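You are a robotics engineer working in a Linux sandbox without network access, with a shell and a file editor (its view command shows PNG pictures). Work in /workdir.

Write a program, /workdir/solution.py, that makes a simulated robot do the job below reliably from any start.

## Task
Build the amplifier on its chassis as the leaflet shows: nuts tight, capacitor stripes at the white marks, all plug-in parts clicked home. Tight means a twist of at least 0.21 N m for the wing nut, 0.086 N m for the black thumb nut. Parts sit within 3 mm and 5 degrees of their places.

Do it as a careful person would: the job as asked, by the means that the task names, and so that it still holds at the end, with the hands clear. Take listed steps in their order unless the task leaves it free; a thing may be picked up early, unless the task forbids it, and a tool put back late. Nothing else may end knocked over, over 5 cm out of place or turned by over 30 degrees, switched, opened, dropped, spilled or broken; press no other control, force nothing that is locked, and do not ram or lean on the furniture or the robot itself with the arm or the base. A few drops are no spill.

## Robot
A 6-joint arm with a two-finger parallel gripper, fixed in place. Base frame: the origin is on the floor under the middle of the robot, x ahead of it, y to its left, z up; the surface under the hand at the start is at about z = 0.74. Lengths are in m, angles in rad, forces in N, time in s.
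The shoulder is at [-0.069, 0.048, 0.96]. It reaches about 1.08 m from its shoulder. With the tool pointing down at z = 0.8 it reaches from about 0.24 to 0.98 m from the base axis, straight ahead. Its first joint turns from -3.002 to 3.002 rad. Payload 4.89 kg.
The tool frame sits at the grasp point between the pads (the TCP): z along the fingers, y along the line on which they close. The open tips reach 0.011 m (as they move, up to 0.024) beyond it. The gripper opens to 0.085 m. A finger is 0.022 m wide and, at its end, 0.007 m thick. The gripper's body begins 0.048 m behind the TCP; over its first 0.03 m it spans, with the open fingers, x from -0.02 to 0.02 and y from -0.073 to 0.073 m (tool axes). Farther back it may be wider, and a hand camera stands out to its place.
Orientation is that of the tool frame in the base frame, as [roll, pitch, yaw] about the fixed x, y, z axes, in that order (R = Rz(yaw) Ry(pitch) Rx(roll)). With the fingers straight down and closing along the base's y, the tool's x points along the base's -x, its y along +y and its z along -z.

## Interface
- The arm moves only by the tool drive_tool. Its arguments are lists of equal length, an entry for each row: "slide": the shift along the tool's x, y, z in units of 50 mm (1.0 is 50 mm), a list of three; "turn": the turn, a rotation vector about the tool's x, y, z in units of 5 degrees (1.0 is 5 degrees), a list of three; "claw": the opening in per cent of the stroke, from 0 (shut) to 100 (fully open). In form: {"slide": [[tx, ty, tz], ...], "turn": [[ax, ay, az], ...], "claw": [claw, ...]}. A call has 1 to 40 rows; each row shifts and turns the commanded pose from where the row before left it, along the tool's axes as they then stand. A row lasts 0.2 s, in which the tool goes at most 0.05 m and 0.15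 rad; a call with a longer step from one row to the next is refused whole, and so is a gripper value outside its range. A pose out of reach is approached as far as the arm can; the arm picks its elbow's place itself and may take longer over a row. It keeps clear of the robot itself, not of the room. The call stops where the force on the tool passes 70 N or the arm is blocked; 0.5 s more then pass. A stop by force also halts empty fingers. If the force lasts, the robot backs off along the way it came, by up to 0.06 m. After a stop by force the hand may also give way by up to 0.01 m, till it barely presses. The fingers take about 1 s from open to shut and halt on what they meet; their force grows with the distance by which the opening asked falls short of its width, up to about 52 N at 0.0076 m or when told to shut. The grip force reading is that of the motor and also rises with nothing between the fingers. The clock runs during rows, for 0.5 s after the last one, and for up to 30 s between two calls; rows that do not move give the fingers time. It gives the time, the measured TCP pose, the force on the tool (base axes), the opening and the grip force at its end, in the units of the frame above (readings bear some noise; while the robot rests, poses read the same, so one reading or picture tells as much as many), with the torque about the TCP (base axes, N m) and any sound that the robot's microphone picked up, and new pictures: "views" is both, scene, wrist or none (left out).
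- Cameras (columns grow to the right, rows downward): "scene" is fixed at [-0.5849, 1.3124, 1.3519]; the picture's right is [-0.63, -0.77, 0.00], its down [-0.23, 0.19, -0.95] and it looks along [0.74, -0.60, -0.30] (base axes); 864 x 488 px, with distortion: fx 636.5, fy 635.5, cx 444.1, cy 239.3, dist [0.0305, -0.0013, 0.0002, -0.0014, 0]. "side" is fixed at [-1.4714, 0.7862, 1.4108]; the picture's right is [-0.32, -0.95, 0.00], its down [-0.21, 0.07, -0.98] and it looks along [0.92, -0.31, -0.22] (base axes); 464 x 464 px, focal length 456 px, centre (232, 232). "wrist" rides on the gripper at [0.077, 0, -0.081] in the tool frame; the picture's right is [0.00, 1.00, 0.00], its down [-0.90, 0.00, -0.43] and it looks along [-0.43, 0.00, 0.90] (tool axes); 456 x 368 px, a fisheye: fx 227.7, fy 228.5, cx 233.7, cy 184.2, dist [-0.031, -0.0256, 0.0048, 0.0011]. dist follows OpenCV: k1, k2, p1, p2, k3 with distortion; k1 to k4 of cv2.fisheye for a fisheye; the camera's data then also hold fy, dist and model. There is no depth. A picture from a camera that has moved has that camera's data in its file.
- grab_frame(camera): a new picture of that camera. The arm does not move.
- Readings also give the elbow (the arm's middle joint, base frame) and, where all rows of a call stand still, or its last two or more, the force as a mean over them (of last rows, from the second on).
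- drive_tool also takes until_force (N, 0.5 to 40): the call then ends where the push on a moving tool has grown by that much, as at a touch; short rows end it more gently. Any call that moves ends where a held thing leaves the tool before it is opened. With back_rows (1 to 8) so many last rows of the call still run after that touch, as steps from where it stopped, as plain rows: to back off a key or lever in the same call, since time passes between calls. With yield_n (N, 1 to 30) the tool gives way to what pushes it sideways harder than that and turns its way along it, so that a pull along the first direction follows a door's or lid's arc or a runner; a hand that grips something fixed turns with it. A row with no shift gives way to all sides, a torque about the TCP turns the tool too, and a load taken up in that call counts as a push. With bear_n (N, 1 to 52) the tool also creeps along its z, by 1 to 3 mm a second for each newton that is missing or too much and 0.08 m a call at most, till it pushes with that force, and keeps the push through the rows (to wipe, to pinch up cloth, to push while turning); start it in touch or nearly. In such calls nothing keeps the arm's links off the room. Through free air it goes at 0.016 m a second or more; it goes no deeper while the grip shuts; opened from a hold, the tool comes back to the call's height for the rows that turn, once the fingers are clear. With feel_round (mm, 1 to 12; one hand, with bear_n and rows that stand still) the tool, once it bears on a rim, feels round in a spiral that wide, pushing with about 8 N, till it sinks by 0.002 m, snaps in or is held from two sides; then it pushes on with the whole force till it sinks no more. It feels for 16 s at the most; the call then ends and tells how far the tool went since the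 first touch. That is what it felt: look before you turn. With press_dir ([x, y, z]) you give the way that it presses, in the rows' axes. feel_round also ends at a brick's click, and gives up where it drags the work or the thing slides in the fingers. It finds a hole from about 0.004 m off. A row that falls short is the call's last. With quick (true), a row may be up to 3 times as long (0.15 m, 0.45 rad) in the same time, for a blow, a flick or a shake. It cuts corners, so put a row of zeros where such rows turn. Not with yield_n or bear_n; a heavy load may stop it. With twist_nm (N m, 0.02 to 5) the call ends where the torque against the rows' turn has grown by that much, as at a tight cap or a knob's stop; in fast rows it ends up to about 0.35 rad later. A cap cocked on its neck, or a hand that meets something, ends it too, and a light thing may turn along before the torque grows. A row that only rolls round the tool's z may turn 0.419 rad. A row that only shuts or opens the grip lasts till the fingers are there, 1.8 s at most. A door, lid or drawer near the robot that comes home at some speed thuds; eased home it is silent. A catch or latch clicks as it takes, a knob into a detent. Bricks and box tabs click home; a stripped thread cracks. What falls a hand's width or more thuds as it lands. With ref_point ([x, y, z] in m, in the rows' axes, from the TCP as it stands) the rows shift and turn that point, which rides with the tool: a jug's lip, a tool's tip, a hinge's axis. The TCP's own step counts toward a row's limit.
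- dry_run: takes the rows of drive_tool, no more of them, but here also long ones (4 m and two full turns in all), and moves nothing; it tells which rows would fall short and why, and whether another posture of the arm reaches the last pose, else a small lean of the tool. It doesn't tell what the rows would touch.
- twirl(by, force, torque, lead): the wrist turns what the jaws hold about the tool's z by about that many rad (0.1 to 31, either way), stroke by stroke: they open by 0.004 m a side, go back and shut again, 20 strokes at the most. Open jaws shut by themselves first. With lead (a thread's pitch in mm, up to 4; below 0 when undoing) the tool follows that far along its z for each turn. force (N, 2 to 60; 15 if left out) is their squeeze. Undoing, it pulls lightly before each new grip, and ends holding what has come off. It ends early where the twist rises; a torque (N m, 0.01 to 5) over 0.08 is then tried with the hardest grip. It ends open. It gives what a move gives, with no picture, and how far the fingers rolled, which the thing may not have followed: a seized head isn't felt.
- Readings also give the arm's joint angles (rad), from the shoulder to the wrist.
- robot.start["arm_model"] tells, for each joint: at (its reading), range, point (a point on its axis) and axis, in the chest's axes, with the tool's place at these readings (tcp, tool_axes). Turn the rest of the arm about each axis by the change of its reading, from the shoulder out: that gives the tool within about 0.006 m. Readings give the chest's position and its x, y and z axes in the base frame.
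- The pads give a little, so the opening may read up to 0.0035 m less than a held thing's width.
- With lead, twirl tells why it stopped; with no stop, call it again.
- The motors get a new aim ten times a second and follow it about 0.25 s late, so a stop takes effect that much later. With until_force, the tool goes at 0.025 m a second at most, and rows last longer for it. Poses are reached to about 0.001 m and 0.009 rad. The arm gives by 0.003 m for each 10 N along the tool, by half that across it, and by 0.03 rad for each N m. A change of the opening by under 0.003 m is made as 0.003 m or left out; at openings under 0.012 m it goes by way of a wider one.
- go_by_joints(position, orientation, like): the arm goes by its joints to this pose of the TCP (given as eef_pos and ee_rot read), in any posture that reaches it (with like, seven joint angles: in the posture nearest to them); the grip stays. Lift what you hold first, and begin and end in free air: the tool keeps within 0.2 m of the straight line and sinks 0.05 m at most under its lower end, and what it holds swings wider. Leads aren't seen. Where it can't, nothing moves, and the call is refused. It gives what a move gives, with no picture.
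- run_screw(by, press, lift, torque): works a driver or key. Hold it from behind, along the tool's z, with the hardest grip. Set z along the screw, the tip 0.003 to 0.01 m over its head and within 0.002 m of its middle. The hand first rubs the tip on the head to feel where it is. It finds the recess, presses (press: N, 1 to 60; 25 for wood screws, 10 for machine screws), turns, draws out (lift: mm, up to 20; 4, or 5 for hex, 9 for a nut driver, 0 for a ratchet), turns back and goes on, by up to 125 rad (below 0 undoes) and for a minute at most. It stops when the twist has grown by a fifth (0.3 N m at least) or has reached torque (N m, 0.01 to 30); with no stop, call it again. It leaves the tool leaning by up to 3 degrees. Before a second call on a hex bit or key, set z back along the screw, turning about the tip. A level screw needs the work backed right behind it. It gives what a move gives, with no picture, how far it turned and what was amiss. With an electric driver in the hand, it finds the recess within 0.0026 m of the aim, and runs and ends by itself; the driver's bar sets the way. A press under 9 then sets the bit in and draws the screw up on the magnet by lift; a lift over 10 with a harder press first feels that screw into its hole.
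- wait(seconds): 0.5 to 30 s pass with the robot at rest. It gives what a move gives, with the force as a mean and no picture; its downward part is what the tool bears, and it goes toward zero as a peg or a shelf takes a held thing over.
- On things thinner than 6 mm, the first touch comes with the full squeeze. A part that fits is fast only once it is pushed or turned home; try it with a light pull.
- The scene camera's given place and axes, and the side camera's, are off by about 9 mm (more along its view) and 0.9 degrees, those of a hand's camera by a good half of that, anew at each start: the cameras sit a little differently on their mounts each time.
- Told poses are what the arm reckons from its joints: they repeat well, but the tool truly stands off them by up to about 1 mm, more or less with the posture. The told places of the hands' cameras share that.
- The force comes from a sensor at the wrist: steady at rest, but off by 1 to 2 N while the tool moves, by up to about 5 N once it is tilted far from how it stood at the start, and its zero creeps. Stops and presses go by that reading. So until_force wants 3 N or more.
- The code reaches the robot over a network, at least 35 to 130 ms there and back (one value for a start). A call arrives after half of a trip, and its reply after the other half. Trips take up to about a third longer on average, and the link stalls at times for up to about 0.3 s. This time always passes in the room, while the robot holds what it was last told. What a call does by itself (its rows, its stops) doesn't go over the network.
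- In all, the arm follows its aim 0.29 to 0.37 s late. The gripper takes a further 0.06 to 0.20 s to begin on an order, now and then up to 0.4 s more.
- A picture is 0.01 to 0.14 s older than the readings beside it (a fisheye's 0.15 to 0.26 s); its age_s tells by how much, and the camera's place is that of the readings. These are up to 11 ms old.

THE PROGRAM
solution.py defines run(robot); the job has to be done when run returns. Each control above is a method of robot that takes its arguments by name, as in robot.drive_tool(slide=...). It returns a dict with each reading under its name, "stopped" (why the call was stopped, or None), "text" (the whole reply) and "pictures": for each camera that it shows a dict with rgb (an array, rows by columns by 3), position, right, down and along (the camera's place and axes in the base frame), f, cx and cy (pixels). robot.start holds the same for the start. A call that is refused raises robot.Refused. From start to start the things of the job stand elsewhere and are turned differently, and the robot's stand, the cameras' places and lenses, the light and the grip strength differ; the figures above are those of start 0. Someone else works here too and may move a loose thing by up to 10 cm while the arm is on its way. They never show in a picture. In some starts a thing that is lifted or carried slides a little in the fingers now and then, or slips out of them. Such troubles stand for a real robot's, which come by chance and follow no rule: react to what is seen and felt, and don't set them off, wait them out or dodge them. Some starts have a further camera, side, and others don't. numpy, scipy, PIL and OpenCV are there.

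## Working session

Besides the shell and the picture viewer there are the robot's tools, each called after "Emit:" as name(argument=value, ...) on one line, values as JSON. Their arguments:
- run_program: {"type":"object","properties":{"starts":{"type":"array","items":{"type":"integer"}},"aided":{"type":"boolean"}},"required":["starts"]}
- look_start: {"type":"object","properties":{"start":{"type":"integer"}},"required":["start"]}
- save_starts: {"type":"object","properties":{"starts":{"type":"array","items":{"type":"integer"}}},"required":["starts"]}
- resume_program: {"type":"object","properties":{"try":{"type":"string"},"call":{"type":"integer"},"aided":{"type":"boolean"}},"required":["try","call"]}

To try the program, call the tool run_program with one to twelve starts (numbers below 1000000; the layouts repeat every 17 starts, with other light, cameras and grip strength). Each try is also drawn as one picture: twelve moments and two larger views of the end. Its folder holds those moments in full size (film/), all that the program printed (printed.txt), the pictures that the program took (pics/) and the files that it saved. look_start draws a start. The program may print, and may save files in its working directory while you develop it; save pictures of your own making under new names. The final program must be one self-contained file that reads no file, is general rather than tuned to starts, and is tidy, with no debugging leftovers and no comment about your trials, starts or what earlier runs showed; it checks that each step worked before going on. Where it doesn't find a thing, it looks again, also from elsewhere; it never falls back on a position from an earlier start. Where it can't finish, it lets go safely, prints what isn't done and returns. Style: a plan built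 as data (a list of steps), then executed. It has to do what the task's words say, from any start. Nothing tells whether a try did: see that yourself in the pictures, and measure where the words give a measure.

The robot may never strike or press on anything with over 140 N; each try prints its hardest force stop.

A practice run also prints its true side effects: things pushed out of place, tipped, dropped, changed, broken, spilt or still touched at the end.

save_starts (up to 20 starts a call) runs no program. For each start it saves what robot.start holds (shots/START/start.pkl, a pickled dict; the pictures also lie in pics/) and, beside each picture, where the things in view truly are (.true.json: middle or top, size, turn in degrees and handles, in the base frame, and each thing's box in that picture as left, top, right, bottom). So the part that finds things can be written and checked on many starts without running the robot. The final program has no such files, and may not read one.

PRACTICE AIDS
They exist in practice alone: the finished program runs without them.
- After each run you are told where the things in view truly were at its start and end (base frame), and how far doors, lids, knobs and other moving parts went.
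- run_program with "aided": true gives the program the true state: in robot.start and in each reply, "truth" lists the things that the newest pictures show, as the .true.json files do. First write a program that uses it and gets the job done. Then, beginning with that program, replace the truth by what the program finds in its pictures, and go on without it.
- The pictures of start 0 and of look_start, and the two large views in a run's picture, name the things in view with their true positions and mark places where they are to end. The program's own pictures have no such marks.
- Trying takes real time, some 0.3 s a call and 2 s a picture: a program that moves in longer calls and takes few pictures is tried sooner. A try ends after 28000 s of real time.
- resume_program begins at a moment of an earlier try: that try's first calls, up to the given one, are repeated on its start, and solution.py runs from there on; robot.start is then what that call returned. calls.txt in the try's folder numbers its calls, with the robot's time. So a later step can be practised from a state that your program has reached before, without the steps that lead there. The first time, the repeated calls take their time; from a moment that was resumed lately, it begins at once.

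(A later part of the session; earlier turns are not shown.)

```bash
cd /workdir; cat src/p60_world.py src/p70_pilot.py
```

```text
# ---------------------------------------------------------------- what is known to stand where

@dataclass(eq=False)
class Thing:
    """likeness: how well the search bore it out; merit: how well close views did, if there were any;
    handled: it has been in the hand, so its kind is certain; fell: it has fallen, so it may lie anyhow."""
    kind: Kind
    pose: np.ndarray
    fitted: bool = False
    likeness: float = 1.0
    merit: float = None
    handled: bool = False
    fell: bool = False

    @property
    def doubted(self):
        return self.merit is not None and self.merit < self.kind.sure

    @property
    def middle(self):
        return self.kind.middle_at(self.pose)

    def outline(self):
        return cv2.convexHull(np.float32(carry(self.pose, self.kind.corners)[:, :2]))

    def covers(self, point, margin):
        return cv2.pointPolygonTest(self.outline(), (float(point[0]), float(point[1])), True) > -margin


class World:
    """The things with a model, and the relief of all else."""

    FAR = 0.03

    def __init__(self):
        self.things = []
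        self.level = BENCH_HEIGHT
        self.relief = self.roofs = None

    def take_relief(self, relief):
        self.relief, self.level = relief, relief.frame[2, 3]
        self.roofs = [cv2.dilate(relief.heights, cv2.getStructuringElement(cv2.MORPH_ELLIPSE, (n, n)))
                      for n in (3, 11, 21)]

    def add(self, thing):
        """Enters a thing, which then stands for what the relief had in its place."""
        self.things.append(thing)
        self.relief.leave_out(thing.kind, thing.pose, 0.012)
        self.take_relief(self.relief)

    def fitted(self, kind):
        return next(thing for thing in self.things if thing.fitted and thing.kind is kind)

    def move_assembly(self, member, pose):
        """Moves the chassis and all that is fitted to it so that one of them comes to a pose."""
        change = pose @ inverse(member.pose)
        for thing in self.things:
            if thing.fitted:
                thing.pose = change @ thing.pose

    def decks(self):
        """The broad things on which a part may land, each with the height of its main face."""
        return [(thing, carry(thing.pose, thing.kind.solids[0].corners)[:, 2].max()) for thing in self.things
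                if thing.kind.radius > 0.025 and thing.kind is not LEAFLET and not thing.doubted]

    def scene(self, point, without=(), within=0.08):
        """The models that may show near a point."""
        return [(thing.kind.solids, thing.pose) for thing in self.things if thing not in without
                and length(thing.middle - point) < thing.kind.radius + within]

    def headroom(self, points, radii):
        """The room that is left between each of some balls and the bench with its relief."""
        roof = 0 if self.relief is None else np.choose(
            np.digitize(radii, (0.008, 0.032)), [self.relief.at(r, points) for r in self.roofs])
        return points[..., 2] - radii - self.level - roof

    def room(self, points, radii, without=(), only=None):
        """The room, up to FAR, that is left round each of some balls."""
        flat, radii = points.reshape(-1, 3), np.broadcast_to(radii, points.shape[:-1]).ravel()
        room = np.full(len(flat), self.FAR)
        if only is None:
            room = np.minimum(room, self.headroom(flat, radii))
        centre = flat.mean(0)
        extent = (lengths(flat - centre) + radii).max() + self.FAR
        for thing in only or self.things:
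            if thing in without or length(thing.middle - centre) > thing.kind.radius + extent:
                continue
            near = np.flatnonzero(lengths(flat - thing.middle) < thing.kind.radius + radii + self.FAR)
            local = carry(inverse(thing.pose), flat[near])
            for solid in thing.kind.solids:
                close = lengths(local - solid.middle) < solid.radius + radii[near] + room[near]
                if close.any():
                    some = near[close]
                    room[some] = np.minimum(room[some], solid.distance(local[close]) - radii[some])
        return room.reshape(points.shape[:-1])

    def free_distance(self, without):
        """For each cell of the relief, how far the nearest thing or edge of the bench is."""
        free = np.uint8(self.relief.bench & (self.relief.heights == 0))
        for thing in self.things:
            if thing not in without:
                corners = self.relief.index(carry(thing.pose, thing.kind.corners))
                cv2.fillConvexPoly(free, cv2.convexHull(np.int32(np.rint(corners))), 0)
        return cv2.distanceTransform(free, cv2.DIST_L2, 5) * self.relief.PITCH


# ---------------------------------------------------------------- planning grips and ways

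HOVER = 0.045
LEAN_LIMIT = 62 * DEG


@dataclass
class Move:
    """A way to take a thing to a goal. hold is the tool's pose in the thing's frame."""
    cost: float
    hold: np.ndarray
    width: float
    opening: float
    source: np.ndarray
    goal: np.ndarray


def lean_of(tool):
    return math.acos(np.clip(-tool[2, 2], -1, 1))


def righted(kind, pose, stance, share=1.0):
    """A pose turned to a stance the shortest way, or by a share of that way."""
    up = max((same[:3, :3] @ stance[2, :3] for same in kind.same_as(pose)), key=lambda vector: vector[2])
    turned = turn(unit(np.cross(up, Z)) * share * math.acos(np.clip(up[2], -1, 1))) @ pose
    return kind.resting(turned, kind.middle_at(pose), kind.lowest(pose))


def grip_frames(kind, pose):
    """Each grip of a kind with each way to turn the finger tips, which stand at the grip's middle."""
    rolls = (kind.cylinder or kind is WING_NUT) and abs(pose[2, 2]) < 0.9
    for grip in kind.grips:
        level = heading(pose[2, :2]) + 90 * DEG * grip.axis[0] if rolls else 0
        spins = range(SPINS // kind.twins if kind.cylinder else 1)
        other, steps = X if grip.axis[2] else Z, range(1 if grip.axis[2] and kind.cylinder else 24)
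        for spin, sign, step in itertools.product(spins, (1, -1), steps):
            frame = np.eye(4)
            frame[:3, :3] = np.array([np.cross(other, sign * grip.axis), sign * grip.axis, -other]).T
            spun = turn((level + spin * math.tau / SPINS) * Z)
            frame = spun @ shift(*grip.patch.mean(0)) @ frame @ turn(step * 15 * DEG * Y)
            yield grip, frame, carry(inverse(frame) @ spun, grip.patch)


def seatings(patch, least):
    """Where the tips may stand from a grip's middle, and how well the pads cover its faces there."""
    deepest = min(patch[:, 2].max() / MM + 5, 34 + patch[:, 2].min() / MM)
    places = np.array([(x, 0, z) for x in (0, -2, 2, -4, 4, -6, 6, -8, 8)
                       for z in np.arange(deepest, patch[:, 2].min() / MM + 2.5, -1.0)]) * MM
    away = patch - places[:, None]
    cover = np.clip(np.minimum(0.011 - np.abs(away[..., 0]), -away[..., 2]) / 0.002, 0, 1).mean(1)
    worth = 1 - 0.75 * (1 - cover) / (1 - least) - 25 * np.abs(places[:, 0])
    return places[cover > least], worth[cover > least]


class Planner:
    def __init__(self, world, kinematics):
        self.world, self.kinematics = world, kinematics

    def body_balls(self, angles, extra=()):
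        """Balls round the wrist, the forearm and the hand's body, and more in the tool's frame."""
        (elbow, end, root, centre), tool = self.kinematics.chain(angles)
        balls = np.vstack([HAND_BALLS, *extra])
        return np.vstack([np.c_[carry(tool, balls[:, :3]), balls[:, 3]], [*centre, 0.068], [*root, 0.068],
                          *[[*(end + (elbow - end) * k / 4), 0.066] for k in range(3)]])

    def body_room(self, postures, extra=(), without=()):
        balls = np.array([self.body_balls(angles, extra) for angles in postures])
        return self.world.room(balls[..., :3], balls[..., 3], without).min(1)

    def view_posture(self, tool):
        """The joint angles for looking from a pose with open fingers; None where there is no room."""
        angles = self.kinematics.joints(tool, 0.1)
        if angles is None or angles[2] < 0.3 or abs(math.sin(angles[4])) < 0.35:
            return None
        return angles if self.body_room([angles], [finger_balls(STROKE)])[0] > 0.009 else None

    def posture_cost(self, tool, without=()):
        """How awkward it is for the arm to come down to this pose; None where it cannot."""
        angles = self.kinematics.joints(tool, 0.12)
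        if angles is None or self.kinematics.joints(shift(0, 0, HOVER + 0.02) @ tool) is None:
            return None
        room = self.body_room([angles], without=without)[0]
        if room < 0 or abs(math.sin(angles[4])) < 0.35:
            return None
        return (0.3 * max(0, 1 - room / 0.015) + 0.3 * max(0, 0.6 - angles[2])
                + 0.01 * angles[5] ** 2 + 0.15 * lean_of(tool) ** 2)

    def seating_costs(self, thing, pose, tips, width, opening, places):
        """The cost of each place of the tips about a pose of the tips; inf where they do not fit."""
        tool = tips @ shift(0, 0, -tip_depth(width))
        skin = np.vstack([finger_points(opening), finger_points(width + 0.0025)])
        lowest = (carry(tool, skin[:, :3])[:, 2] - skin[:, 3]).min() + places @ tool[2, :3]
        fit, costs = np.flatnonzero(lowest > self.world.level), np.full(len(places), np.inf)
        cost = self.posture_cost(tool, [thing]) if len(fit) else None
        if cost is not None:
            points = carry(tool, skin[None, :, :3] + places[fit, None])
            ground = self.world.headroom(points, skin[:, 3]).min(1)
            room = self.world.room(points, skin[:, 3], [thing], only=self.world.things).min(1)
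            own = self.world.room(points, skin[:, 3], only=[Thing(thing.kind, pose)]).min(1)
            cost += np.array([0.1, 0.5]) @ np.maximum(0, 1 - np.array([ground, room]) / 0.002)
            costs[fit] = np.where(np.min([ground, room, own], 0) > 0, cost, np.inf)
        return costs

    def moves(self, thing, goals, leans=(0, LEAN_LIMIT)):
        """Ways to take a thing to any of some poses, with a lean in a range there, best first."""
        kind, found, known = thing.kind, [], {}

        def suitable(poses, limits, spread):
            """The poses in which the frame leans within limits and its fingers stand about level."""
            ups = poses[:, 2, :3] @ frame[:3, :3]
            slopes, angles = np.abs(ups[:, 1]), np.arccos(np.clip(-ups[:, 2], -1, 1))
            good = (slopes < 0.4) & (limits[0] <= angles) & (angles <= limits[1])
            return poses[good & (slopes <= slopes[good].min(initial=1) + spread)]

        def costs_at(pose):
            tips = pose @ frame
            key = (grip, places.tobytes(), *np.round(tips[:3].ravel(), 4))
            if key not in known:
                known[key] = self.seating_costs(thing, pose, tips, grip.width, opening, places)
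            return known[key] + 3 * abs(tips[2, 1])

        sources = np.array(kind.same_as(thing.pose))
        goals = np.array([same for goal in goals for same in kind.same_as(goal)]).reshape(-1, 4, 4)
        for grip, frame, patch in grip_frames(kind, thing.pose):
            starts, ends = suitable(sources, (0, LEAN_LIMIT), 1), suitable(goals, leans, 0.1)
            if not len(starts) or not len(ends):
                continue
            places, worth = seatings(patch, grip.least)
            opening = min(STROKE, grip.width + 0.007)
            start_costs = np.array([costs_at(start) for start in starts])
            for goal in ends if np.isfinite(start_costs).any() else ():
                total = grip.cost + costs_at(goal) + start_costs.min(0) - worth
                best = total.argmin()
                if np.isfinite(total[best]):
                    hold = frame @ shift(*places[best] - tip_depth(grip.width) * Z)
                    found.append(Move(total[best], hold, grip.width, opening,
                                      starts[start_costs[:, best].argmin()], goal))
        return sorted(found, key=lambda move: move.cost)

    def spots(self, thing, towards, count=4):
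        """Roomy places on the bench, well within reach, to put a thing down on its way."""
        relief, free = self.world.relief, self.world.free_distance([thing])
        cells = relief.cells[..., :2]
        out = lengths(cells - self.kinematics.base[:2])
        way = lengths(cells - thing.middle[:2]) + lengths(cells - towards[:2])
        worth = np.minimum(free, thing.kind.radius + 0.06) - 0.06 * way - np.maximum(0, np.abs(out - 0.6) - 0.14)
        for _ in range(count):
            spot = cells.reshape(-1, 2)[worth.argmax()]
            worth[lengths(cells - spot) < 0.09] = -1
            yield spot, free

    def resting_places(self, thing, stance, spot, free):
        """Poses of a thing in a stance on a spot that leave room round it."""
        kind = thing.kind
        low, high = kind.corners.min(0), kind.corners.max(0)
        box = np.stack(np.meshgrid(*np.linspace(low, high, 9).T), -1).reshape(-1, 3)
        poses = [kind.resting(orientation, spot, self.world.level)
                 for tilt in (kind.tilts if stance is UPRIGHT else [0])
                 for orientation in orientations(kind, [stance @ turn(tilt * DEG * X)], 30)]
        return [pose for pose in poses if self.world.relief.at(free, carry(pose, box)).min() > 0.012]

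    def route(self, thing, goal, leans, stops):
        """The first move of a way to a goal on which a thing is put down so many times; or None.

        At its last stop it stands upright, if it is of a kind that can.
        """
        if not stops:
            return next(iter(self.moves(thing, [goal], leans)), None)
        upright = [stance for stance in thing.kind.stances if stance is UPRIGHT]
        others = [stance for stance in thing.kind.stances + thing.kind.tumbles if stance is not UPRIGHT]
        source = thing.pose
        for stance in (upright or others) if stops == 1 else others:
            for spot, free in self.spots(thing, place_of(goal), 4 // stops):
                tried = []
                for move in self.moves(thing, self.resting_places(thing, stance, spot, free)):
                    settled = righted(thing.kind, move.goal, stance)
                    if len(tried) < 12 // stops ** 2 and all(length(settled[:3, 2] - a) > 0.01 for a in tried):
                        tried.append(settled[:3, 2])
                        thing.pose = settled
                        onward = self.route(thing, goal, leans, stops - 1)
                        thing.pose = source
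                        if onward:
                            return move
        return None

    def way_out(self, thing):
        """A move that turns a thing as far as may be to how it is laid out, to settle; or None."""
        spot, free = next(self.spots(thing, thing.middle))
        for share in (1, 5 / 6, 2 / 3, 1 / 2, 1 / 3, 0):
            stance = righted(thing.kind, thing.pose, thing.kind.stances[0], share)
            for move in self.moves(thing, self.resting_places(thing, stance, spot, free)):
                return move
        return None

    def rolls_over(self, tips, gap, thing):
        """The tool straight down with its tips at a point, rolls from there, and the room at each."""
        tool = pointing_down(tips + tip_depth(gap) * Z, heading(tips - self.kinematics.base))
        tool = tool @ turn(-self.kinematics.joints(tool, -1)[5] * Z)
        rolls, skin = np.arange(-160, 161, 2.5) * DEG, finger_points(gap)
        poses = [tool @ turn(roll * Z) for roll in rolls]
        room = self.world.room(np.array([carry(pose, skin[:, :3]) for pose in poses]), skin[:, 3], [thing])
        return tool, rolls, np.where([self.posture_cost(pose, [thing]) is None for pose in poses], -1, room.min(1))

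    def lifts(self, pose, angles, height):
        """Postures over a pose: swung up from the shoulder, straight up, and up towards the robot."""
        inward = np.r_[unit(self.kinematics.base[:2] - pose[:2, 3]), 0]
        places = [max(0, height) * (Z + slant * inward) for slant in (0, 0.6)]
        postures = [self.kinematics.joints(shift(*place) @ pose, -0.02) for place in places]
        return [self.kinematics.raised(angles, height)] + [other for other in postures if other is not None]

    def way(self, start, goal, extra, without=()):
        """Legs of tool poses from one pose in the air to another, as low as is free; or None."""
        def free(first, last):
            return self.body_room(self.kinematics.between(first, last, 4), extra, without).min() >= least

        ends = [self.kinematics.joints(pose, -0.02) for pose in (start, goal)]
        if ends[0] is None or ends[1] is None:
            return None
        least = min(0.008, *self.body_room(ends, extra, without) - 0.001)
        lower, higher = sorted((start[2, 3], goal[2, 3]))
        for level in [lower, *(higher + np.arange(0, 0.4, 0.025))]:
            lifted = [next((up for up in self.lifts(pose, end, level - pose[2, 3]) if free(end, up)), None)
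                      for pose, end in zip((start, goal), ends)]
            if lifted[0] is not None and lifted[1] is not None and free(*lifted):
                corners = [ends[0], *lifted, ends[1]]
                return [[self.kinematics.chain(q)[1] for q in self.kinematics.between(a, b)]
                        for a, b in zip(corners, corners[1:]) if length(a - b) > 1e-6]
        return None
# ---------------------------------------------------------------- going about

def above(pose, height):
    return shift(0, 0, height) @ pose


class Pilot:
    """Takes the hand, and what it holds, through the air. hold is the tool's pose in that thing's frame."""

    def __init__(self, robot):
        self.arm = Arm(robot)
        self.world = World()
        self.planner = Planner(self.world, self.arm.kinematics)
        self.held = self.hold = None

    def go(self, poses, **options):
        if not self.arm.follow(poses, **options):
            raise Setback(f'the arm stopped: {self.arm.stopped}')

    def go_warily(self, pose, force=8):
        """A straight way that ends at a touch. One stop alone may come from the sensor's noise."""
        for _ in range(2):
            if self.arm.follow([pose], pace=0.005, rest=2, until_force=force):
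                return True
        return False

    def balls(self, gap):
        """Balls round the fingers, as they are and at a gap, and round their load (tool frame)."""
        balls = [finger_balls(self.arm.gap), finger_balls(gap)]
        if self.held:
            points = carry(inverse(self.hold), self.held.kind.skin)
            balls.append(np.c_[points, np.full(len(points), 0.004)])
        return balls

    def clear_of(self, tool, balls):
        """The lowest pose straight over one of the tool in which the balls have room."""
        for _ in range(20):
            angles = self.arm.kinematics.joints(tool, -0.02)
            if (angles is None or self.arm.kinematics.joints(above(tool, 0.005)) is None
                    or self.planner.body_room([angles], balls)[0] > 0.008):
                break
            tool = above(tool, 0.005)
        return tool

    def travel(self, goal, gap=None):
        """Goes to a pose in the air. On the way, empty fingers go to the gap if one is given."""
        balls = self.balls(self.arm.gap if gap is None else gap)
        first, last = self.clear_of(self.arm.aim, balls), self.clear_of(goal, balls)
        legs = self.planner.way(first, last, balls)
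        if legs is None:
            raise Setback('there is no free way')
        if first is not self.arm.aim:
            self.go([first], pace=0.02, rest=1)
        if gap is not None:
            self.arm.claw = 100 * gap / STROKE
        self.go([pose for leg in legs for pose in leg + leg[-1:]], rest=2)
        if last is not goal and not self.go_warily(goal):
            raise Setback('the hand met something on its way down')

    def can_reach(self, tool):
        balls = self.balls(STROKE)
        return self.planner.way(self.clear_of(self.arm.aim, balls), tool, balls) is not None

    def look_from(self, tool):
        self.travel(tool, STROKE)
        return self.arm.look()
```

```bash
cd /workdir; cat src/p75_scout.py
```

```text
# ---------------------------------------------------------------- finding things

# Places of the camera in the chassis's frame: (x, y) for a survey of the bench round it, for a
# closer sweep and for the assembly; (x, y, height, yaw, lean) for finding how it sits on the hand.
SURVEY = [(-0.4, -0.15), (-0.15, -0.17), (0.1, -0.17), (0.35, -0.17), (0.55, -0.15),
          (0.5, 0.08), (0.3, 0.08), (0, 0.02), (-0.35, 0.05)]
SWEEP = [(side * x, y) for side, y in ((1, -0.25), (-1, -0.08), (1, 0.1)) for x in np.linspace(-0.6, 0.6, 8)]
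OVER_ASSEMBLY = [(-0.09, -0.05), (0.07, -0.05)]
GAUGING = [(0, -0.05, 0.2, 0, 0), (0.1, 0, 0.17, 1.5, 0), (-0.1, 0, 0.17, -1.5, 0),
           (0, -0.16, 0.15, 0, 0.5), (0.024, 0.018, 0.19, 2.2, -0.3), (-0.024, 0.018, 0.19, -2.2, -0.3)]
BIG = [BOARD, PAD, DISC, RING, COVER, CONTROL, CARD, CAPACITOR, CARD_RACK]
SMALL = [RELAY, FUSE, WING_NUT, THUMB_NUT, ORANGE_KNOB, GREY_KNOB]
SIGHT = np.array([-0.35, 0, 0.937])


def camera_at(point, yaw, lean=0.0):
    """The pose of the tool that puts its camera at a point."""
    tool = pointing_down((0, 0, 0), yaw, lean)
    return shift(*point - carry(tool, place_of(CAMERA_IN_TOOL))) @ tool


class Scout:
    """Looks for things with the hand camera and enters them in the world.

    fall is where the hand was when it lost a part, as long as that part is not picked up again.
    records are views of the assembly from before that, against which a part on it will show.
    """

    def __init__(self, pilot, counts):
        self.pilot, self.counts = pilot, counts
        self.arm, self.world, self.planner = pilot.arm, pilot.world, pilot.planner
        self.chassis = None
        self.fall, self.records = None, []

    def take_stock(self):
        self.pilot.go([above(self.arm.aim, max(0, HIGH - self.arm.aim[2, 3]))])
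        overview = self.find_chassis()
        views = self.survey(SURVEY, 0.33) + [overview]
        self.map_bench(views)
        self.gauge_lens(overview)
        self.map_bench(views)
        for kinds in [[kind] for kind in BIG] + [SMALL]:
            self.enter(views, kinds)

    def within_reach(self, tool):
        """The tool's pose, drawn towards the robot as far as needed; None if that does not help."""
        inward = np.r_[unit(self.arm.kinematics.base[:2] - tool[:2, 3]), 0]
        for step in np.arange(0, 0.3, 0.015):
            if self.planner.view_posture(shift(*step * inward) @ tool) is not None:
                return shift(*step * inward) @ tool
        return None

    def find_chassis(self):
        """Looks round from high up, and returns a view from over the chassis."""
        for out, bearing in itertools.product((0.42, 0.62), (35, -15, 80, -60, 120, -105, 160, -150)):
            place = self.arm.kinematics.base + out * turn(bearing * DEG * Z)[:3, 0]
            tool = self.within_reach(camera_at(np.r_[place[:2], HIGH + 0.08], bearing * DEG))
            guess = None if tool is None else chassis_guess(self.pilot.look_from(tool))
            if guess is None:
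                continue
            yaw = heading(place_of(guess))
            tool = self.within_reach(camera_at(place_of(guess) + turn(yaw * Z)[:3, :3] @ (-0.08, 0, 0.4), yaw))
            view = self.pilot.look_from(tool)
            guess = chassis_guess(view)
            if guess is not None:
                pose, score = fit_chassis(view, guess)
                if score > 0.1:
                    self.chassis = Thing(CHASSIS, pose, fitted=True)
                    return view
        raise Setback('the chassis is not to be seen')

    def survey(self, stations, height, yaw=0.0):
        """Views from those of some stations that the arm can get to."""
        frame, views = self.chassis.pose, []
        for x, y in stations:
            tool = self.within_reach(camera_at(carry(frame, (x, y, height)), heading(frame[:3, 1]) + yaw))
            if tool is not None and self.pilot.can_reach(tool):
                views.append(self.pilot.look_from(tool))
        return views

    def record_assembly(self):
        if self.fall is None:
            self.records = self.survey(OVER_ASSEMBLY, 0.2)

    def look_round_fall(self):
        x, y, _ = carry(inverse(self.chassis.pose), self.fall)
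        views = self.survey([(x - 0.05, y - 0.07), (x + 0.05, y - 0.07)], 0.22)
        for record in self.records:
            views.append(self.pilot.look_from(record.tool))
            views[-1].earlier = record
        return views

    def map_bench(self, views):
        relief = Relief(views, self.chassis.pose)
        leaflet = relief.leaflet()
        self.world.take_relief(relief)
        self.world.things = []
        self.world.add(self.chassis)
        if leaflet is not None:
            self.world.add(Thing(LEAFLET, leaflet))

    def gauge_lens(self, overview):
        views, frame = [overview], self.chassis.pose
        for x, y, height, yaw, lean in GAUGING:
            for more in (0, 0.03, 0.06, 0.09):
                tool = camera_at(carry(frame, (x, y, height + more)), heading(frame[:3, 1]) + yaw, lean)
                if self.planner.view_posture(tool) is not None:
                    views.append(self.pilot.look_from(tool))
                    break
        self.chassis.pose, = fit_lens(self.arm.lens, [(views, CHASSIS.solids, frame)])

    def enter(self, views, kinds):
        """Enters the likeliest sightings of some kinds, as many of each as are still missing."""
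        def free(point, margin=0.002):
            return (self.world.relief.at(self.world.relief.bench, point)
                    and length(point - self.chassis.middle) < 0.75
                    and not any(length((thing.middle - point)[:2]) < 0.008 if thing.doubted
                                else thing.covers(point, margin)
                                for thing in self.world.things if thing.kind is not CARD_RACK))

        around = [(CHASSIS.solids, self.chassis.pose)]
        found = [Thing(kind, pose, likeness=likeness) for kind in kinds for rest in kind.rests
                 for likeness, pose in sightings(views, kind, self.world.level + rest, free, around)]
        for thing in sorted(found, key=lambda thing: -thing.likeness):
            known = sum(other.kind is thing.kind and not other.doubted for other in self.world.things)
            if thing.likeness > 0.25 and known < self.counts.get(thing.kind, 1) and free(thing.middle, 0.004):
                self.world.things = [other for other in self.world.things
                                     if not (other.doubted and other.covers(thing.middle, 0.01))]
                self.world.add(thing)

    def suspects(self, views, kind):
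        """What looks like a part that fell, be it on the bench or on other things; best first."""
        others = [thing for thing in self.world.things if not thing.doubted]
        scene, found = [(thing.kind.solids, thing.pose) for thing in others], []
        decks = [(deck, level) for deck, level in self.world.decks() if deck.covers(self.fall, 0.2)]
        for deck, level in [(None, self.world.level), *decks]:
            def wanted(point):
                if deck:
                    return deck.covers(point, 0.5 * kind.radius)
                return self.world.relief.at(self.world.relief.bench, point) and not self.chassis.covers(point, 0)

            changed = bool(deck and deck.fitted and any(view.earlier for view in views))
            hints = changes if changed else partial(stains, scene=scene)
            for _, pose in sightings(views, kind, level, wanted, scene, hints)[:8]:
                judges = best_views(views, kind.middle_at(pose), 3)
                if judges:
                    merit, _ = borne_out(judges, kind, pose, ASKEW, scene)
                    likeness = merit + 0.5 * changed - length((place_of(pose) - self.fall)[:2])
                    found.append(Thing(kind, pose, likeness=likeness, handled=True, fell=True))
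        seen = [other for other in others if other.kind is kind]
        for thing in sorted(found, key=lambda thing: -thing.likeness):
            if all(length((other.middle - thing.middle)[:2]) > 0.6 * kind.radius for other in seen):
                seen.append(thing)
                yield thing

    def look_closely(self, thing, lean, yaw=None):
        """A close view of a thing with about this lean, and heading if one is given; or None."""
        point, options = thing.middle, []
        roll = self.arm.reply['joint angles'][-1]
        distance = 0.165 + 0.5 * max(0, thing.kind.radius - 0.03)
        for towards, tilt, more in itertools.product(np.arange(24) * 15 * DEG, (0, 0.25, 0.5, 0.75), (0, 0.05)):
            tool = pointing_down((0, 0, 0), towards, tilt)
            eye = point - (distance + more) * tool[:3, :3] @ SIGHT
            tool = camera_at(eye, towards, tilt)
            angles = self.planner.view_posture(tool)
            if angles is not None:
                line = point + np.outer(np.arange(0.02, 0.12, 0.008), unit(eye - point))
                hidden = self.world.room(line, 0.006, [thing]).min() < 0
                astray = 0.1 * abs(angles[5] - roll) if yaw is None else abs(wrapped(towards - yaw))
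                cost = 2 * abs(tilt - lean) + 10 * more + astray + 0.04 * angles[5] ** 2 + 2 * hidden
                options.append((cost, tool))
        for _, tool in sorted(options, key=lambda option: option[0])[:12]:
            if self.pilot.can_reach(tool):
                return self.pilot.look_from(tool)
        return None

    def identify(self, thing, views):
        """Corrects a thing's kind and pose by what views show in its place, and sets its merit."""
        around, found = self.world.scene(thing.middle, [thing]), []
        for kind in SMALL if thing.kind in SMALL and not thing.handled else [thing.kind]:
            for rest, stance in itertools.product(kind.rests, kind.stances):
                likeness, pose = recognise(views, kind, thing.middle, self.world.level + rest, 0.008, around, [stance])
                pose, fit = fit_pose(views, kind.solids, pose, around=around)
                found.append((likeness + fit, fit, kind, pose))
        thing.merit, fit, thing.kind, thing.pose = max(found, key=lambda option: option[0])
        if len(views) > 1:
            askew, better = fit_pose(views, thing.kind.solids, thing.pose, ASKEW, around, WIDE_TO_FINE)
            thing.merit += max(0, better - fit - 0.15)
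            if better > fit + 0.3 and length(as_six(inverse(thing.pose) @ askew)[3:]) > 6 * DEG:
                thing.pose = askew

    def locate(self, thing, views):
        """Finds how a fallen part lies, be it on or against something else, and sets its merit."""
        kind, point, found = thing.kind, thing.middle, []
        around = self.world.scene(point, [thing])
        levels = [level for deck, level in self.world.decks()
                  if deck is not thing and deck.covers(point, kind.radius)]
        if not self.chassis.covers(point, -kind.radius):
            levels.append(self.world.level)
        stable = kind.stances + kind.tumbles
        for stances in (stable, tumbled(kind))[:len(views)]:
            guesses = [recognise(views, kind, point, level, 0.006 + 0.3 * kind.radius, around, [stance])
                       for stance, level in itertools.product(stances, levels)]
            for _, guess in sorted(guesses, key=lambda guess: -guess[0])[:10]:
                if stances is stable:
                    found.append(borne_out(views, kind, guess, ON_LEVEL, around))
                if len(views) > 1:
                    merit, pose = borne_out(views, kind, guess, ASKEW, around)
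                    found.append((merit - 0.15, pose))
            thing.merit, thing.pose = max(found, key=lambda option: option[0])
            if thing.merit > kind.sure + 0.45:
                break

    def refit(self, thing, views):
        """Refines the pose of a thing that is known well."""
        around = self.world.scene(thing.middle, [thing])
        if thing.kind is CAPACITOR:
            thing.pose = by_stripe(views, thing.pose)
        thing.pose, _ = fit_pose(views, thing.kind.solids, thing.pose, around=around)
        if thing.kind is CAPACITOR:
            thing.pose = by_stripe(views, thing.pose)

    def examine(self, thing):
        """Looks at a thing from above and aslant, and returns the views."""
        kind, pose, views = thing.kind, thing.pose, [self.look_closely(thing, 0)]
        if views[0] is None:
            thing.merit = 0.0
            return []
        judge = self.locate if thing.fell else self.identify
        judge(thing, views)
        yaws = [heading(thing.middle - views[0].eye) + math.copysign(1.5, self.arm.reply['joint angles'][-1])]
        if abs(thing.pose[2, 2]) < 0.5 and (kind is CAPACITOR or kind.cylinder and thing.fell):
            yaws = [heading(end * thing.pose[:3, 2]) for end in (1, -1)]
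        elif thing.fell:
            yaws.append(yaws[0] + math.pi)
        views += filter(None, [self.look_closely(thing, 0.5, yaw) for yaw in yaws])
        judge(thing, views)
        if thing.kind is CAPACITOR:
            self.refit(thing, views)
        if not thing.doubted:
            self.refit_neighbours(thing, views)
        elif not thing.fell:
            if thing.merit < 0.6 * thing.kind.sure:
                thing.kind, thing.pose = kind, pose
            if all(paints_at(view, thing.middle) == BENCH for view in views):
                self.world.things.remove(thing)
            self.enter(views, [kind])
        return views

    def refit_neighbours(self, thing, views):
        for other in self.world.things:
            if (other is not thing and not other.fitted and other.kind is not LEAFLET
                    and other.covers(thing.middle, thing.kind.radius + 0.035)):
                pose, fit = fit_pose(views, other.kind.solids, other.pose, ON_LEVEL,
                                     self.world.scene(other.middle, [other]), WIDE_TO_FINE)
                if fit > 0.15:
                    other.pose = pose

    def searches(self):
        """Sets of views, ever more thorough."""
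        if self.fall is not None:
            yield self.look_round_fall()
        yield self.survey(SURVEY, 0.3, 0.5)
        yield self.survey(SWEEP, 0.22)

    def candidates(self, kind):
        """What may be a part of this kind: things that are known, then what searches turn up."""
        def known(wanted):
            while things := [thing for thing in self.world.things if not thing.fitted and wanted(thing)]:
                yield max(things, key=lambda thing: thing.likeness)

        def own(thing):
            return thing.kind is kind and not thing.doubted

        def mistakable(thing):
            return kind in SMALL and thing.kind in SMALL and thing.merit is None

        yield from itertools.islice(known(own), 6)
        for views in self.searches():
            for _ in range(2):
                self.enter(views, [kind])
                yield from itertools.islice(known(own), 2)
            yield from known(mistakable)

    def fallen_candidates(self, kind):
        """What may be the part that fell: what was last taken for it, then what searches turn up."""
        yield from [thing for thing in self.world.things if thing.fell and not thing.fitted]
        for views in self.searches():
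            yield from itertools.islice(self.suspects(views, kind), 3)

    def confirm(self, thing, kind, share=1.0):
        """Close views of a thing, if they bear out its kind with a share of the usual merit."""
        self.world.things = [thing] + [other for other in self.world.things if other is not thing
                                       and (other.fitted or not (other.fell and thing.fell))]
        views = self.examine(thing)
        return views if thing.kind is kind and thing.merit >= share * kind.sure else None

    def find(self, kind):
        """A loose part of this kind that close views bear out, and those views."""
        tried = []
        for thing in self.candidates(kind) if self.fall is None else self.fallen_candidates(kind):
            if views := self.confirm(thing, kind):
                return thing, views
            tried += [thing] * (thing.kind is kind)
        for thing in sorted(tried, key=lambda thing: -thing.merit)[:1]:
            if views := self.confirm(thing, kind, 0.6):
                return thing, views
        raise Setback(f'no {kind.name} is to be seen')
```

```bash
cd /workdir; cat src/p80_handler.py src/p90_job.py
```

```text
# ---------------------------------------------------------------- handling parts

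STIFFNESS = 3000
# How far a part is expected to sit from where it was gripped, and how far it may slide (tool axes).
IN_HAND = (0.0015, 0.0005, 0.0005, 0.004, 0.005, 0.01)
SLIDING = (0.005, 0.0005, 0.005, 0.02, 0.25, 0.02)


class Handler:
    """Takes parts up, lowers them by feel and lets them go."""

    def __init__(self, pilot, scout):
        self.pilot, self.scout = pilot, scout
        self.arm, self.world, self.planner = pilot.arm, pilot.world, pilot.planner
        self.move = None
        self.unloaded = 0.0

    @property
    def held_pose(self):
        return self.arm.pose @ inverse(self.pilot.hold)

    @property
    def push(self):
        return self.arm.force[2] - self.unloaded

    @property
    def snapped(self):
        return 'snap' in self.arm.heard

    def holds(self):
        width = self.move.width
        return max(0.0012, width - 0.004) < self.arm.gap < width + 0.002 and not self.arm.lost

    def fetch(self, kind, goal, leans):
        """Takes a part so that it can go to a goal, if need be after turning or moving it."""
        for _ in range(6):
            thing, views = self.scout.find(kind)
            for stops in range(self.scout.fall is not None, 3):
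                if move := self.planner.route(thing, goal, leans, stops):
                    break
            anyhow = move is None
            move = move or self.planner.way_out(thing)
            if move is None:
                raise Setback(f'there is no room to grip the {kind.name}')
            self.take(thing, move, views)
            if not stops:
                return
            self.set_down(move.goal)
            if anyhow:
                thing.fell, self.scout.fall = True, thing.middle
        raise Setback(f'the {kind.name} cannot be taken so that it fits')

    def take(self, thing, move, views):
        thing.pose, self.move = move.source, move
        self.pilot.travel(above(thing.pose @ move.hold, HOVER), move.opening)
        last = self.arm.look()
        self.scout.refit(thing, views + [last])
        fit = Edges(last, thing.kind.solids, thing.pose, self.world.scene(thing.middle, [thing])).score()
        if fit < -0.4 or length(as_six(inverse(move.source) @ thing.pose)[3:]) > 20 * DEG:
            raise Setback(f'the {thing.kind.name} does not lie as it did')
        tool = thing.pose @ move.hold
        self.pilot.go([above(tool, HOVER)])
        if not (self.pilot.go_warily(above(tool, 0.004)) and self.arm.follow([tool], pace=0.002, rest=2)):
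            raise Setback(f'the fingers met something over the {thing.kind.name}')
        # The pads centre and square the part; along them, it stays where it was.
        hold = move.hold @ nudge(as_six(inverse(tool) @ self.arm.pose) * (1, 0, 1, 0, 1, 0))
        self.arm.grip(move.width - thing.kind.squeeze)
        self.arm.follow([], rest=3, loaded=True)
        if not self.holds():
            self.arm.grip(move.opening)
            raise Setback(f'the fingers did not close on the {thing.kind.name}')
        unloaded = self.arm.force[2]
        self.pilot.go([above(self.arm.aim, 0.004)], pace=0.002, rest=3, loaded=True)
        if unloaded - self.arm.force[2] > 8:
            self.arm.follow([tool], pace=0.002, rest=1)
            self.arm.grip(move.opening)
            raise Setback(f'the {thing.kind.name} does not come up')
        self.world.things.remove(thing)
        self.pilot.held, self.pilot.hold = thing, hold
        thing.handled, self.scout.fall = True, None
        self.pilot.go([above(self.arm.aim, HOVER)], pace=0.02, rest=1)

    def measure_hold(self, view):
        """Corrects the hold by a view, and returns the part's pose."""
        part, axes = self.pilot.held, view.tool[:3, :3]
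        if not self.holds():
            raise Setback(f'the {part.kind.name} has left the fingers')
        expected = view.tool @ inverse(self.pilot.hold)
        around = self.world.scene(place_of(expected), within=0.15)
        pose, fit = fit_pose([view], part.kind.solids, expected, IN_HAND, around, axes=axes)
        slid, better = fit_pose([view], part.kind.solids, expected, SLIDING, around, WIDE_TO_FINE, axes)
        before, after = (view.pixels(carry(either, part.kind.corners)) for either in (pose, slid))
        if better > fit + 0.25 and lengths(after - before).max() > 2:
            self.pilot.hold = inverse(slid) @ view.tool
            raise Setback(f'the {part.kind.name} has slid in the fingers')
        self.pilot.hold = inverse(pose) @ view.tool
        return pose

    def sink(self, depth, limit, step):
        """Goes down in steps till a snap or a push over the limit, or for a depth through free air."""
        self.arm.follow([], rest=3)
        self.unloaded, self.arm.heard = self.arm.force[2], ''
        floor = self.arm.pose[2, 3] - depth
        for _ in range(int((depth + 2 * limit / STIFFNESS) / step) + 3):
            self.pilot.go([above(self.arm.aim, -step)], rest=3, loaded=True)
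            if self.snapped or self.push > limit or self.arm.pose[2, 3] < floor:
                break

    def ease(self):
        """Takes all but a light touch off what the hand presses on."""
        for _ in range(3):
            if self.push > 5:
                self.arm.follow([above(self.arm.aim, (self.push - 3) / STIFFNESS)], pace=0.004, rest=3, loaded=True)

    def feel_round(self, force):
        """Rubs the held part on the rim that it rests on, till it drops in."""
        self.ease()
        self.arm.follow([], rest=1, bear_n=force, feel_round=3, press_dir=(-self.arm.aim[2, :3]).tolist())
        self.arm.follow([], rest=3, loaded=True)

    def withdraw(self):
        self.pilot.go([above(self.arm.aim, 0.004)], pace=0.002)
        self.pilot.go([above(self.arm.aim, HOVER)], pace=0.02, rest=1)

    def let_go(self):
        """Releases the held part where it is, and returns it."""
        self.ease()
        part = self.pilot.held
        part.pose, part.likeness, part.merit = self.held_pose, 2.0, None
        self.arm.grip(self.move.opening)
        self.pilot.held = None
        self.world.add(part)
        self.withdraw()
        return part

    def set_down(self, pose):
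        tool = pose @ self.pilot.hold
        self.pilot.travel(above(tool, HOVER))
        if self.pilot.go_warily(above(tool, 0.005)):
            self.sink(0.008, 2, 0.001)
        else:
            self.unloaded = self.arm.force[2]
        self.let_go()

    def press(self, part, top, limit, step, rubs=()):
        """Presses with the shut finger tips on a part whose top is to come to a point, till it snaps.

        If it does not, the tips drag it by each of some shifts.
        """
        tool, rolls, room = self.planner.rolls_over(top, 0, part)
        best = (np.minimum(room, 0.003) - 0.0002 * np.abs(rolls)).argmax()
        if room[best] < 0:
            raise Setback(f'there is no room to press the {part.kind.name}')
        proud = max(0, part.kind.highest(part.pose) - top[2]) + 0.003
        tool = above(tool @ turn(rolls[best] * Z), proud)
        self.pilot.travel(above(tool, 0.025), 0.0)
        self.arm.grip(0)
        self.pilot.go_warily(tool)
        self.sink(proud + 0.002, limit, step)
        for rub in rubs:
            if not self.snapped:
                self.pilot.go([shift(*rub) @ self.arm.aim], pace=0.001, rest=3, loaded=True)
        self.ease()
        self.withdraw()
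        return self.snapped

    def recover(self):
        """Gets the hand clear after a setback, and puts back what it still holds."""
        empty = self.arm.lost or self.arm.gap < self.arm.claw / 100 * STROKE + 0.0015
        if self.pilot.held and empty:
            self.pilot.held, self.scout.fall = None, place_of(self.arm.pose)
        lifted = above(self.arm.aim, 0.06)
        free = self.arm.kinematics.joints(lifted) is None or self.pilot.go_warily(lifted, 14)
        if self.pilot.held and free:
            self.set_down(self.move.source)
        elif self.pilot.held:
            self.unloaded = self.arm.force[2]
            self.let_go()
# ---------------------------------------------------------------- fitting parts

PITCH = 0.8 * MM
PUSH_IN_GRIP, PUSH_WITH_TIPS = 31, 58


@dataclass
class Wrench:
    """How the fingers turn a nut: their gap on it, shut on it and clear of it, the height of their
    tips over its base, and the twist to reach (N m), which is well over what counts as tight."""
    width: float
    squeeze: float
    opening: float
    height: float
    twist: float


WRENCHES = {WING_NUT: Wrench(0.0035, 0.0, 0.039, 0.0105, 0.32),
            THUMB_NUT: Wrench(0.0156, 0.006, 0.0205, 0.013, 0.12)}


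@dataclass
class Step:
    """A part goes to a seat in the frame of a base. Heights over the seat (mm): at entry, it would
    meet a rim if it were off; at rest, it comes to bear if it is not."""
    name: str
    method: str
    kind: Kind
    base: Kind
    seat: np.ndarray
    entry: float
    rest: float = 0.0
    lean: float = 0.02


class Builder:
    """Carries out steps. Each method ends with the part fitted, or raises a Setback."""

    def __init__(self, robot, plan):
        counts = {step.kind: sum(other.kind is step.kind for other in plan) for step in plan}
        self.pilot = Pilot(robot)
        self.scout = Scout(self.pilot, counts)
        self.handler = Handler(self.pilot, self.scout)
        self.arm, self.world, self.planner = self.pilot.arm, self.pilot.world, self.pilot.planner

    def do(self, step):
        base = self.world.fitted(step.base)
        self.scout.record_assembly()
        self.handler.fetch(step.kind, above(base.pose @ step.seat, step.rest * MM), (0, step.lean))
        part, seat = self.pilot.held, inverse(base.pose) @ above(self.handler.move.goal, -step.rest * MM)
        getattr(self, step.method)(step, base, seat)
        if step.kind is not WING_NUT:
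            part.pose = base.pose @ seat
        part.fitted = True

    def line_up(self, step, base, seat):
        """Holds the part over its seat and measures both in one picture. Returns the seat's pose."""
        self.pilot.travel(above(base.pose @ seat @ self.pilot.hold, max(step.entry + 5, 20) * MM))
        self.arm.follow([], rest=1)
        view = self.arm.look()
        held = (step.kind.solids, self.handler.measure_hold(view))
        pose, fit = fit_pose([view], base.kind.solids, base.pose,
                             around=[held, *self.world.scene(base.middle, [base], 0.2)])
        if fit < 0:
            raise Setback(f'the {base.kind.name} is not where it was')
        self.world.move_assembly(base, pose)
        self.arm.go_exactly(above(base.pose @ seat @ self.pilot.hold, (step.entry + 2) * MM))
        return base.pose @ seat

    def height_over(self, goal):
        """How high the held part is over its goal, in millimetres."""
        return (self.handler.held_pose[2, 3] - goal[2, 3]) / MM

    def bring_in(self, step, base, seat):
        """Lowers the held part over its bolt or pins, till it rests."""
        goal, highest = self.line_up(step, base, seat), step.rest + min(3.0, 0.55 * (step.entry - step.rest))
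        self.handler.sink((step.entry - step.rest + 6) * MM, 4, 0.002)
        if highest < self.height_over(goal) < step.entry + 1.5:
            self.handler.feel_round(8)
        if not step.rest - 3 < self.height_over(goal) < highest:
            raise Setback(f'the {step.kind.name} stopped {self.height_over(goal):.1f} mm over its seat')
        return goal

    def lay(self, step, base, seat):
        self.bring_in(step, base, seat)
        self.handler.let_go()

    def plug(self, step, base, seat):
        goal = self.line_up(step, base, seat)
        self.handler.sink((step.entry + 3) * MM, PUSH_IN_GRIP, 0.002)
        if not self.handler.snapped and self.height_over(goal) > step.entry - 1.5:
            self.handler.feel_round(PUSH_IN_GRIP)
        self.handler.ease()
        height = self.height_over(goal)
        if not self.handler.snapped and not 0.5 < height < step.entry + 0.5:
            raise Setback(f'the {step.kind.name} stopped {height:.1f} mm over its seat, without a click')
        part, top = self.handler.let_go(), np.r_[goal[:2, 3], step.kind.highest(goal)]
        if not self.handler.snapped and not self.handler.press(part, top, PUSH_WITH_TIPS, 0.002):
            raise Setback(f'the {step.kind.name} does not click home')

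    def clip_in(self, step, base, seat):
        """Lays a fuse on its clips and presses it in. One that lies on an end stop is rubbed off it."""
        goal = self.line_up(step, base, seat)
        self.handler.sink((step.entry + 2 - step.rest) * MM, 1.5, 0.001)
        fuse, top = self.handler.let_go(), np.r_[FUSE.middle_at(goal)[:2], FUSE.highest(goal)]
        rubs = np.outer((2, -4, 5, -6, 3), goal[:3, 2]) * MM
        if not self.handler.press(fuse, top, 20, 0.001, rubs):
            raise Setback('the fuse does not click home')

    def screw_on(self, step, base, seat):
        goal = self.bring_in(step, base, seat)
        nut = self.handler.let_go()
        nut.pose[2, 3] = goal[2, 3]
        wrench, thread = WRENCHES[nut.kind], step.rest * MM / PITCH * math.tau
        turned, tight = self.tighten(nut, wrench, thread)
        self.arm.grip(wrench.opening)
        self.handler.withdraw()
        if not tight or turned < 0.7 * thread:
            trouble = Setback if turned < 1 else Impasse
            raise trouble(f'the {nut.kind.name} is not home and tight after {turned / math.tau:.1f} turns')

    def stroke(self, nut, wrench):
        """The tool's pose on the seated nut, and the widest span of rolls, half a turn at most."""
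        tips = place_of(nut.pose) + (wrench.height + tip_depth(wrench.width) - tip_depth(wrench.opening)) * Z
        tool, rolls, room = self.planner.rolls_over(tips, wrench.opening, nut)
        spans = [(rolls[first], rolls[last]) for first, last in itertools.combinations(range(len(rolls)), 2)
                 if rolls[last] - rolls[first] < math.pi + 0.01 and room[first:last + 1].min() > 0]
        if not spans:
            raise Setback(f'there is no room to turn the {nut.kind.name}')
        return tool, *max(spans, key=lambda span: span[1] - span[0] - 0.01 * abs(span[0] + span[1]))

    def tighten(self, nut, wrench, thread):
        """Turns a nut down a thread (rad) by strokes. Returns how far it went and whether it is tight.

        A quick stroke ends where the twist rises. That takes the load off, so the twist is then
        built up again in small steps, till it lasts, or has often peaked far over its mark.
        """
        arm, (tool, first, last) = self.arm, self.stroke(nut, wrench)

        def roll_of(pose):
            return heading((inverse(tool) @ pose)[:3, 0])

        def on_nut():
            return above(tool, max(0, thread - turned) * PITCH / math.tau) @ turn(roll * Z)

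        def rolled(angle):
            return [arm.aim @ turn(angle * part * Z) for part in (0.5, 1)]

        roll = first + (roll_of(nut.pose) - first) % math.pi * (nut.kind is WING_NUT)
        turned, wary, peaks = 0.0, 0, 0
        self.pilot.travel(above(on_nut(), 0.03), wrench.opening)
        if not self.pilot.go_warily(on_nut()):
            return turned, False
        slack = arm.steady_twist()
        arm.grip(wrench.squeeze)
        for _ in range(250):
            if abs(arm.gap - wrench.width) > 0.003 or turned > 1.6 * thread:
                break
            if wary:
                arm.follow(rolled(min(last - roll, 0.08))[1:], rest=1, loaded=True)
            else:
                arm.follow(rolled(last - roll), pace=0.12, rest=1, loaded=True, twist_nm=wrench.twist)
            turned, roll = turned + roll_of(arm.pose) - roll, roll_of(arm.pose)
            nut.pose = nut.pose @ turn((roll_of(nut.pose) - roll) * Z)
            snug = 'torque' in (arm.stopped or '') or arm.twist - slack > 0.55 * wrench.twist
            if wary and arm.twist - slack > 1.5 * wrench.twist:
                peaks += 1
                if peaks > 5 or arm.steady_twist() - slack > wrench.twist:
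                    return turned, True
            wary = 4 if snug else max(0, wary - 1)
            if roll > last - 0.03:
                arm.grip(wrench.opening)
                back, roll = first - roll, first
                if not arm.follow([*rolled(back), on_nut()], pace=0.12):
                    break
                arm.grip(wrench.squeeze)
        return turned, False

    def attempt(self, action, *arguments, times=6):
        """Repeats an action that meets with setbacks, and returns whether it came off."""
        for _ in range(times):
            try:
                action(*arguments)
                return True
            except Setback as setback:
                print(f'Setback: {setback}.')
            except Impasse as impasse:
                print(f'Giving up: {impasse}.')
                return False
            for _ in range(3):
                try:
                    self.handler.recover()
                    break
                except Setback as setback:
                    print(f'Setback while clearing up: {setback}.')
            else:
                return False
        return False

    def leave(self):
        """Lets go of what may still be held, as low as can be, and takes the hand clear."""
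        if self.pilot.held:
            self.pilot.go_warily(above(self.arm.aim, self.world.level - self.arm.aim[2, 3]))
            self.arm.grip(self.handler.move.opening)
        self.arm.follow([above(self.arm.aim, max(0, HIGH - 0.06 - self.arm.aim[2, 3]))], pace=0.02, rest=2)


# ---------------------------------------------------------------- the job, as the leaflet shows it

def at(x, y, z, stance=UPRIGHT):
    return shift(x * MM, y * MM, z * MM) @ stance


PLAN = [
    Step('rubber pad on the bolt', 'lay', PAD, CHASSIS, at(BOLT_X, 0, 8), entry=45, rest=2),
    Step('ring transformer on the pad', 'lay', RING, CHASSIS, at(BOLT_X, 0, 12), entry=41),
    Step('clamp disc on the transformer', 'lay', DISC, CHASSIS, at(BOLT_X, 0, 42), entry=11),
    Step('wing nut', 'screw_on', WING_NUT, CHASSIS, at(BOLT_X, 0, 46), entry=7.3, rest=5),
    Step('main board on the studs', 'lay', BOARD, CHASSIS, at(BOARD_X, 0, 20), entry=9, lean=LEAN_LIMIT),
    Step('back thumb nut', 'screw_on', THUMB_NUT, CHASSIS, at(BOARD_X - 96, 61, 22), entry=7.3, rest=5),
    Step('front thumb nut', 'screw_on', THUMB_NUT, CHASSIS, at(BOARD_X + 96, -61, 22), entry=7.3, rest=5),
    Step('back fuse', 'clip_in', FUSE, BOARD, at(-50, -19, 12.2, X_UP), entry=4.5, rest=2.6),
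    Step('front fuse', 'clip_in', FUSE, BOARD, at(-50, -41, 12.2, X_UP), entry=4.5, rest=2.6),
    Step('relay', 'plug', RELAY, BOARD, at(-66, 28, 2), entry=6),
    Step('fuse cover', 'plug', COVER, BOARD, at(-66, -30, 2.5), entry=10),
    Step('back capacitor', 'plug', CAPACITOR, BOARD, at(-15, 40, 2.5), entry=8.5),
    Step('front capacitor', 'plug', CAPACITOR, BOARD, at(-15, -40, 2.5), entry=8.5),
    Step('left amplifier card', 'plug', CARD, BOARD, at(30, 30, 2.5), entry=8.5, lean=LEAN_LIMIT),
    Step('right amplifier card', 'plug', CARD, BOARD, at(68, 30, 2.5), entry=8.5, lean=LEAN_LIMIT),
    Step('control board', 'plug', CONTROL, BOARD, at(48, -34, 2.5), entry=5),
    Step('left grey knob', 'plug', GREY_KNOB, CONTROL, at(POTS[0], 0, 21.3), entry=10),
    Step('middle grey knob', 'plug', GREY_KNOB, CONTROL, at(POTS[1], 0, 21.3), entry=10),
    Step('orange knob', 'plug', ORANGE_KNOB, CONTROL, at(POTS[2], 0, 21.3), entry=10),
]


def run(robot):
    builder, left = Builder(robot, PLAN), list(PLAN)
    if builder.attempt(builder.scout.take_stock, times=2):
        while left and builder.attempt(builder.do, left[0]):
            print(f'Done: {left.pop(0).name}.')
    builder.leave()
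    print('Not done: ' + ', '.join(step.name for step in left) + '.' if left else 'The amplifier is built.')
```

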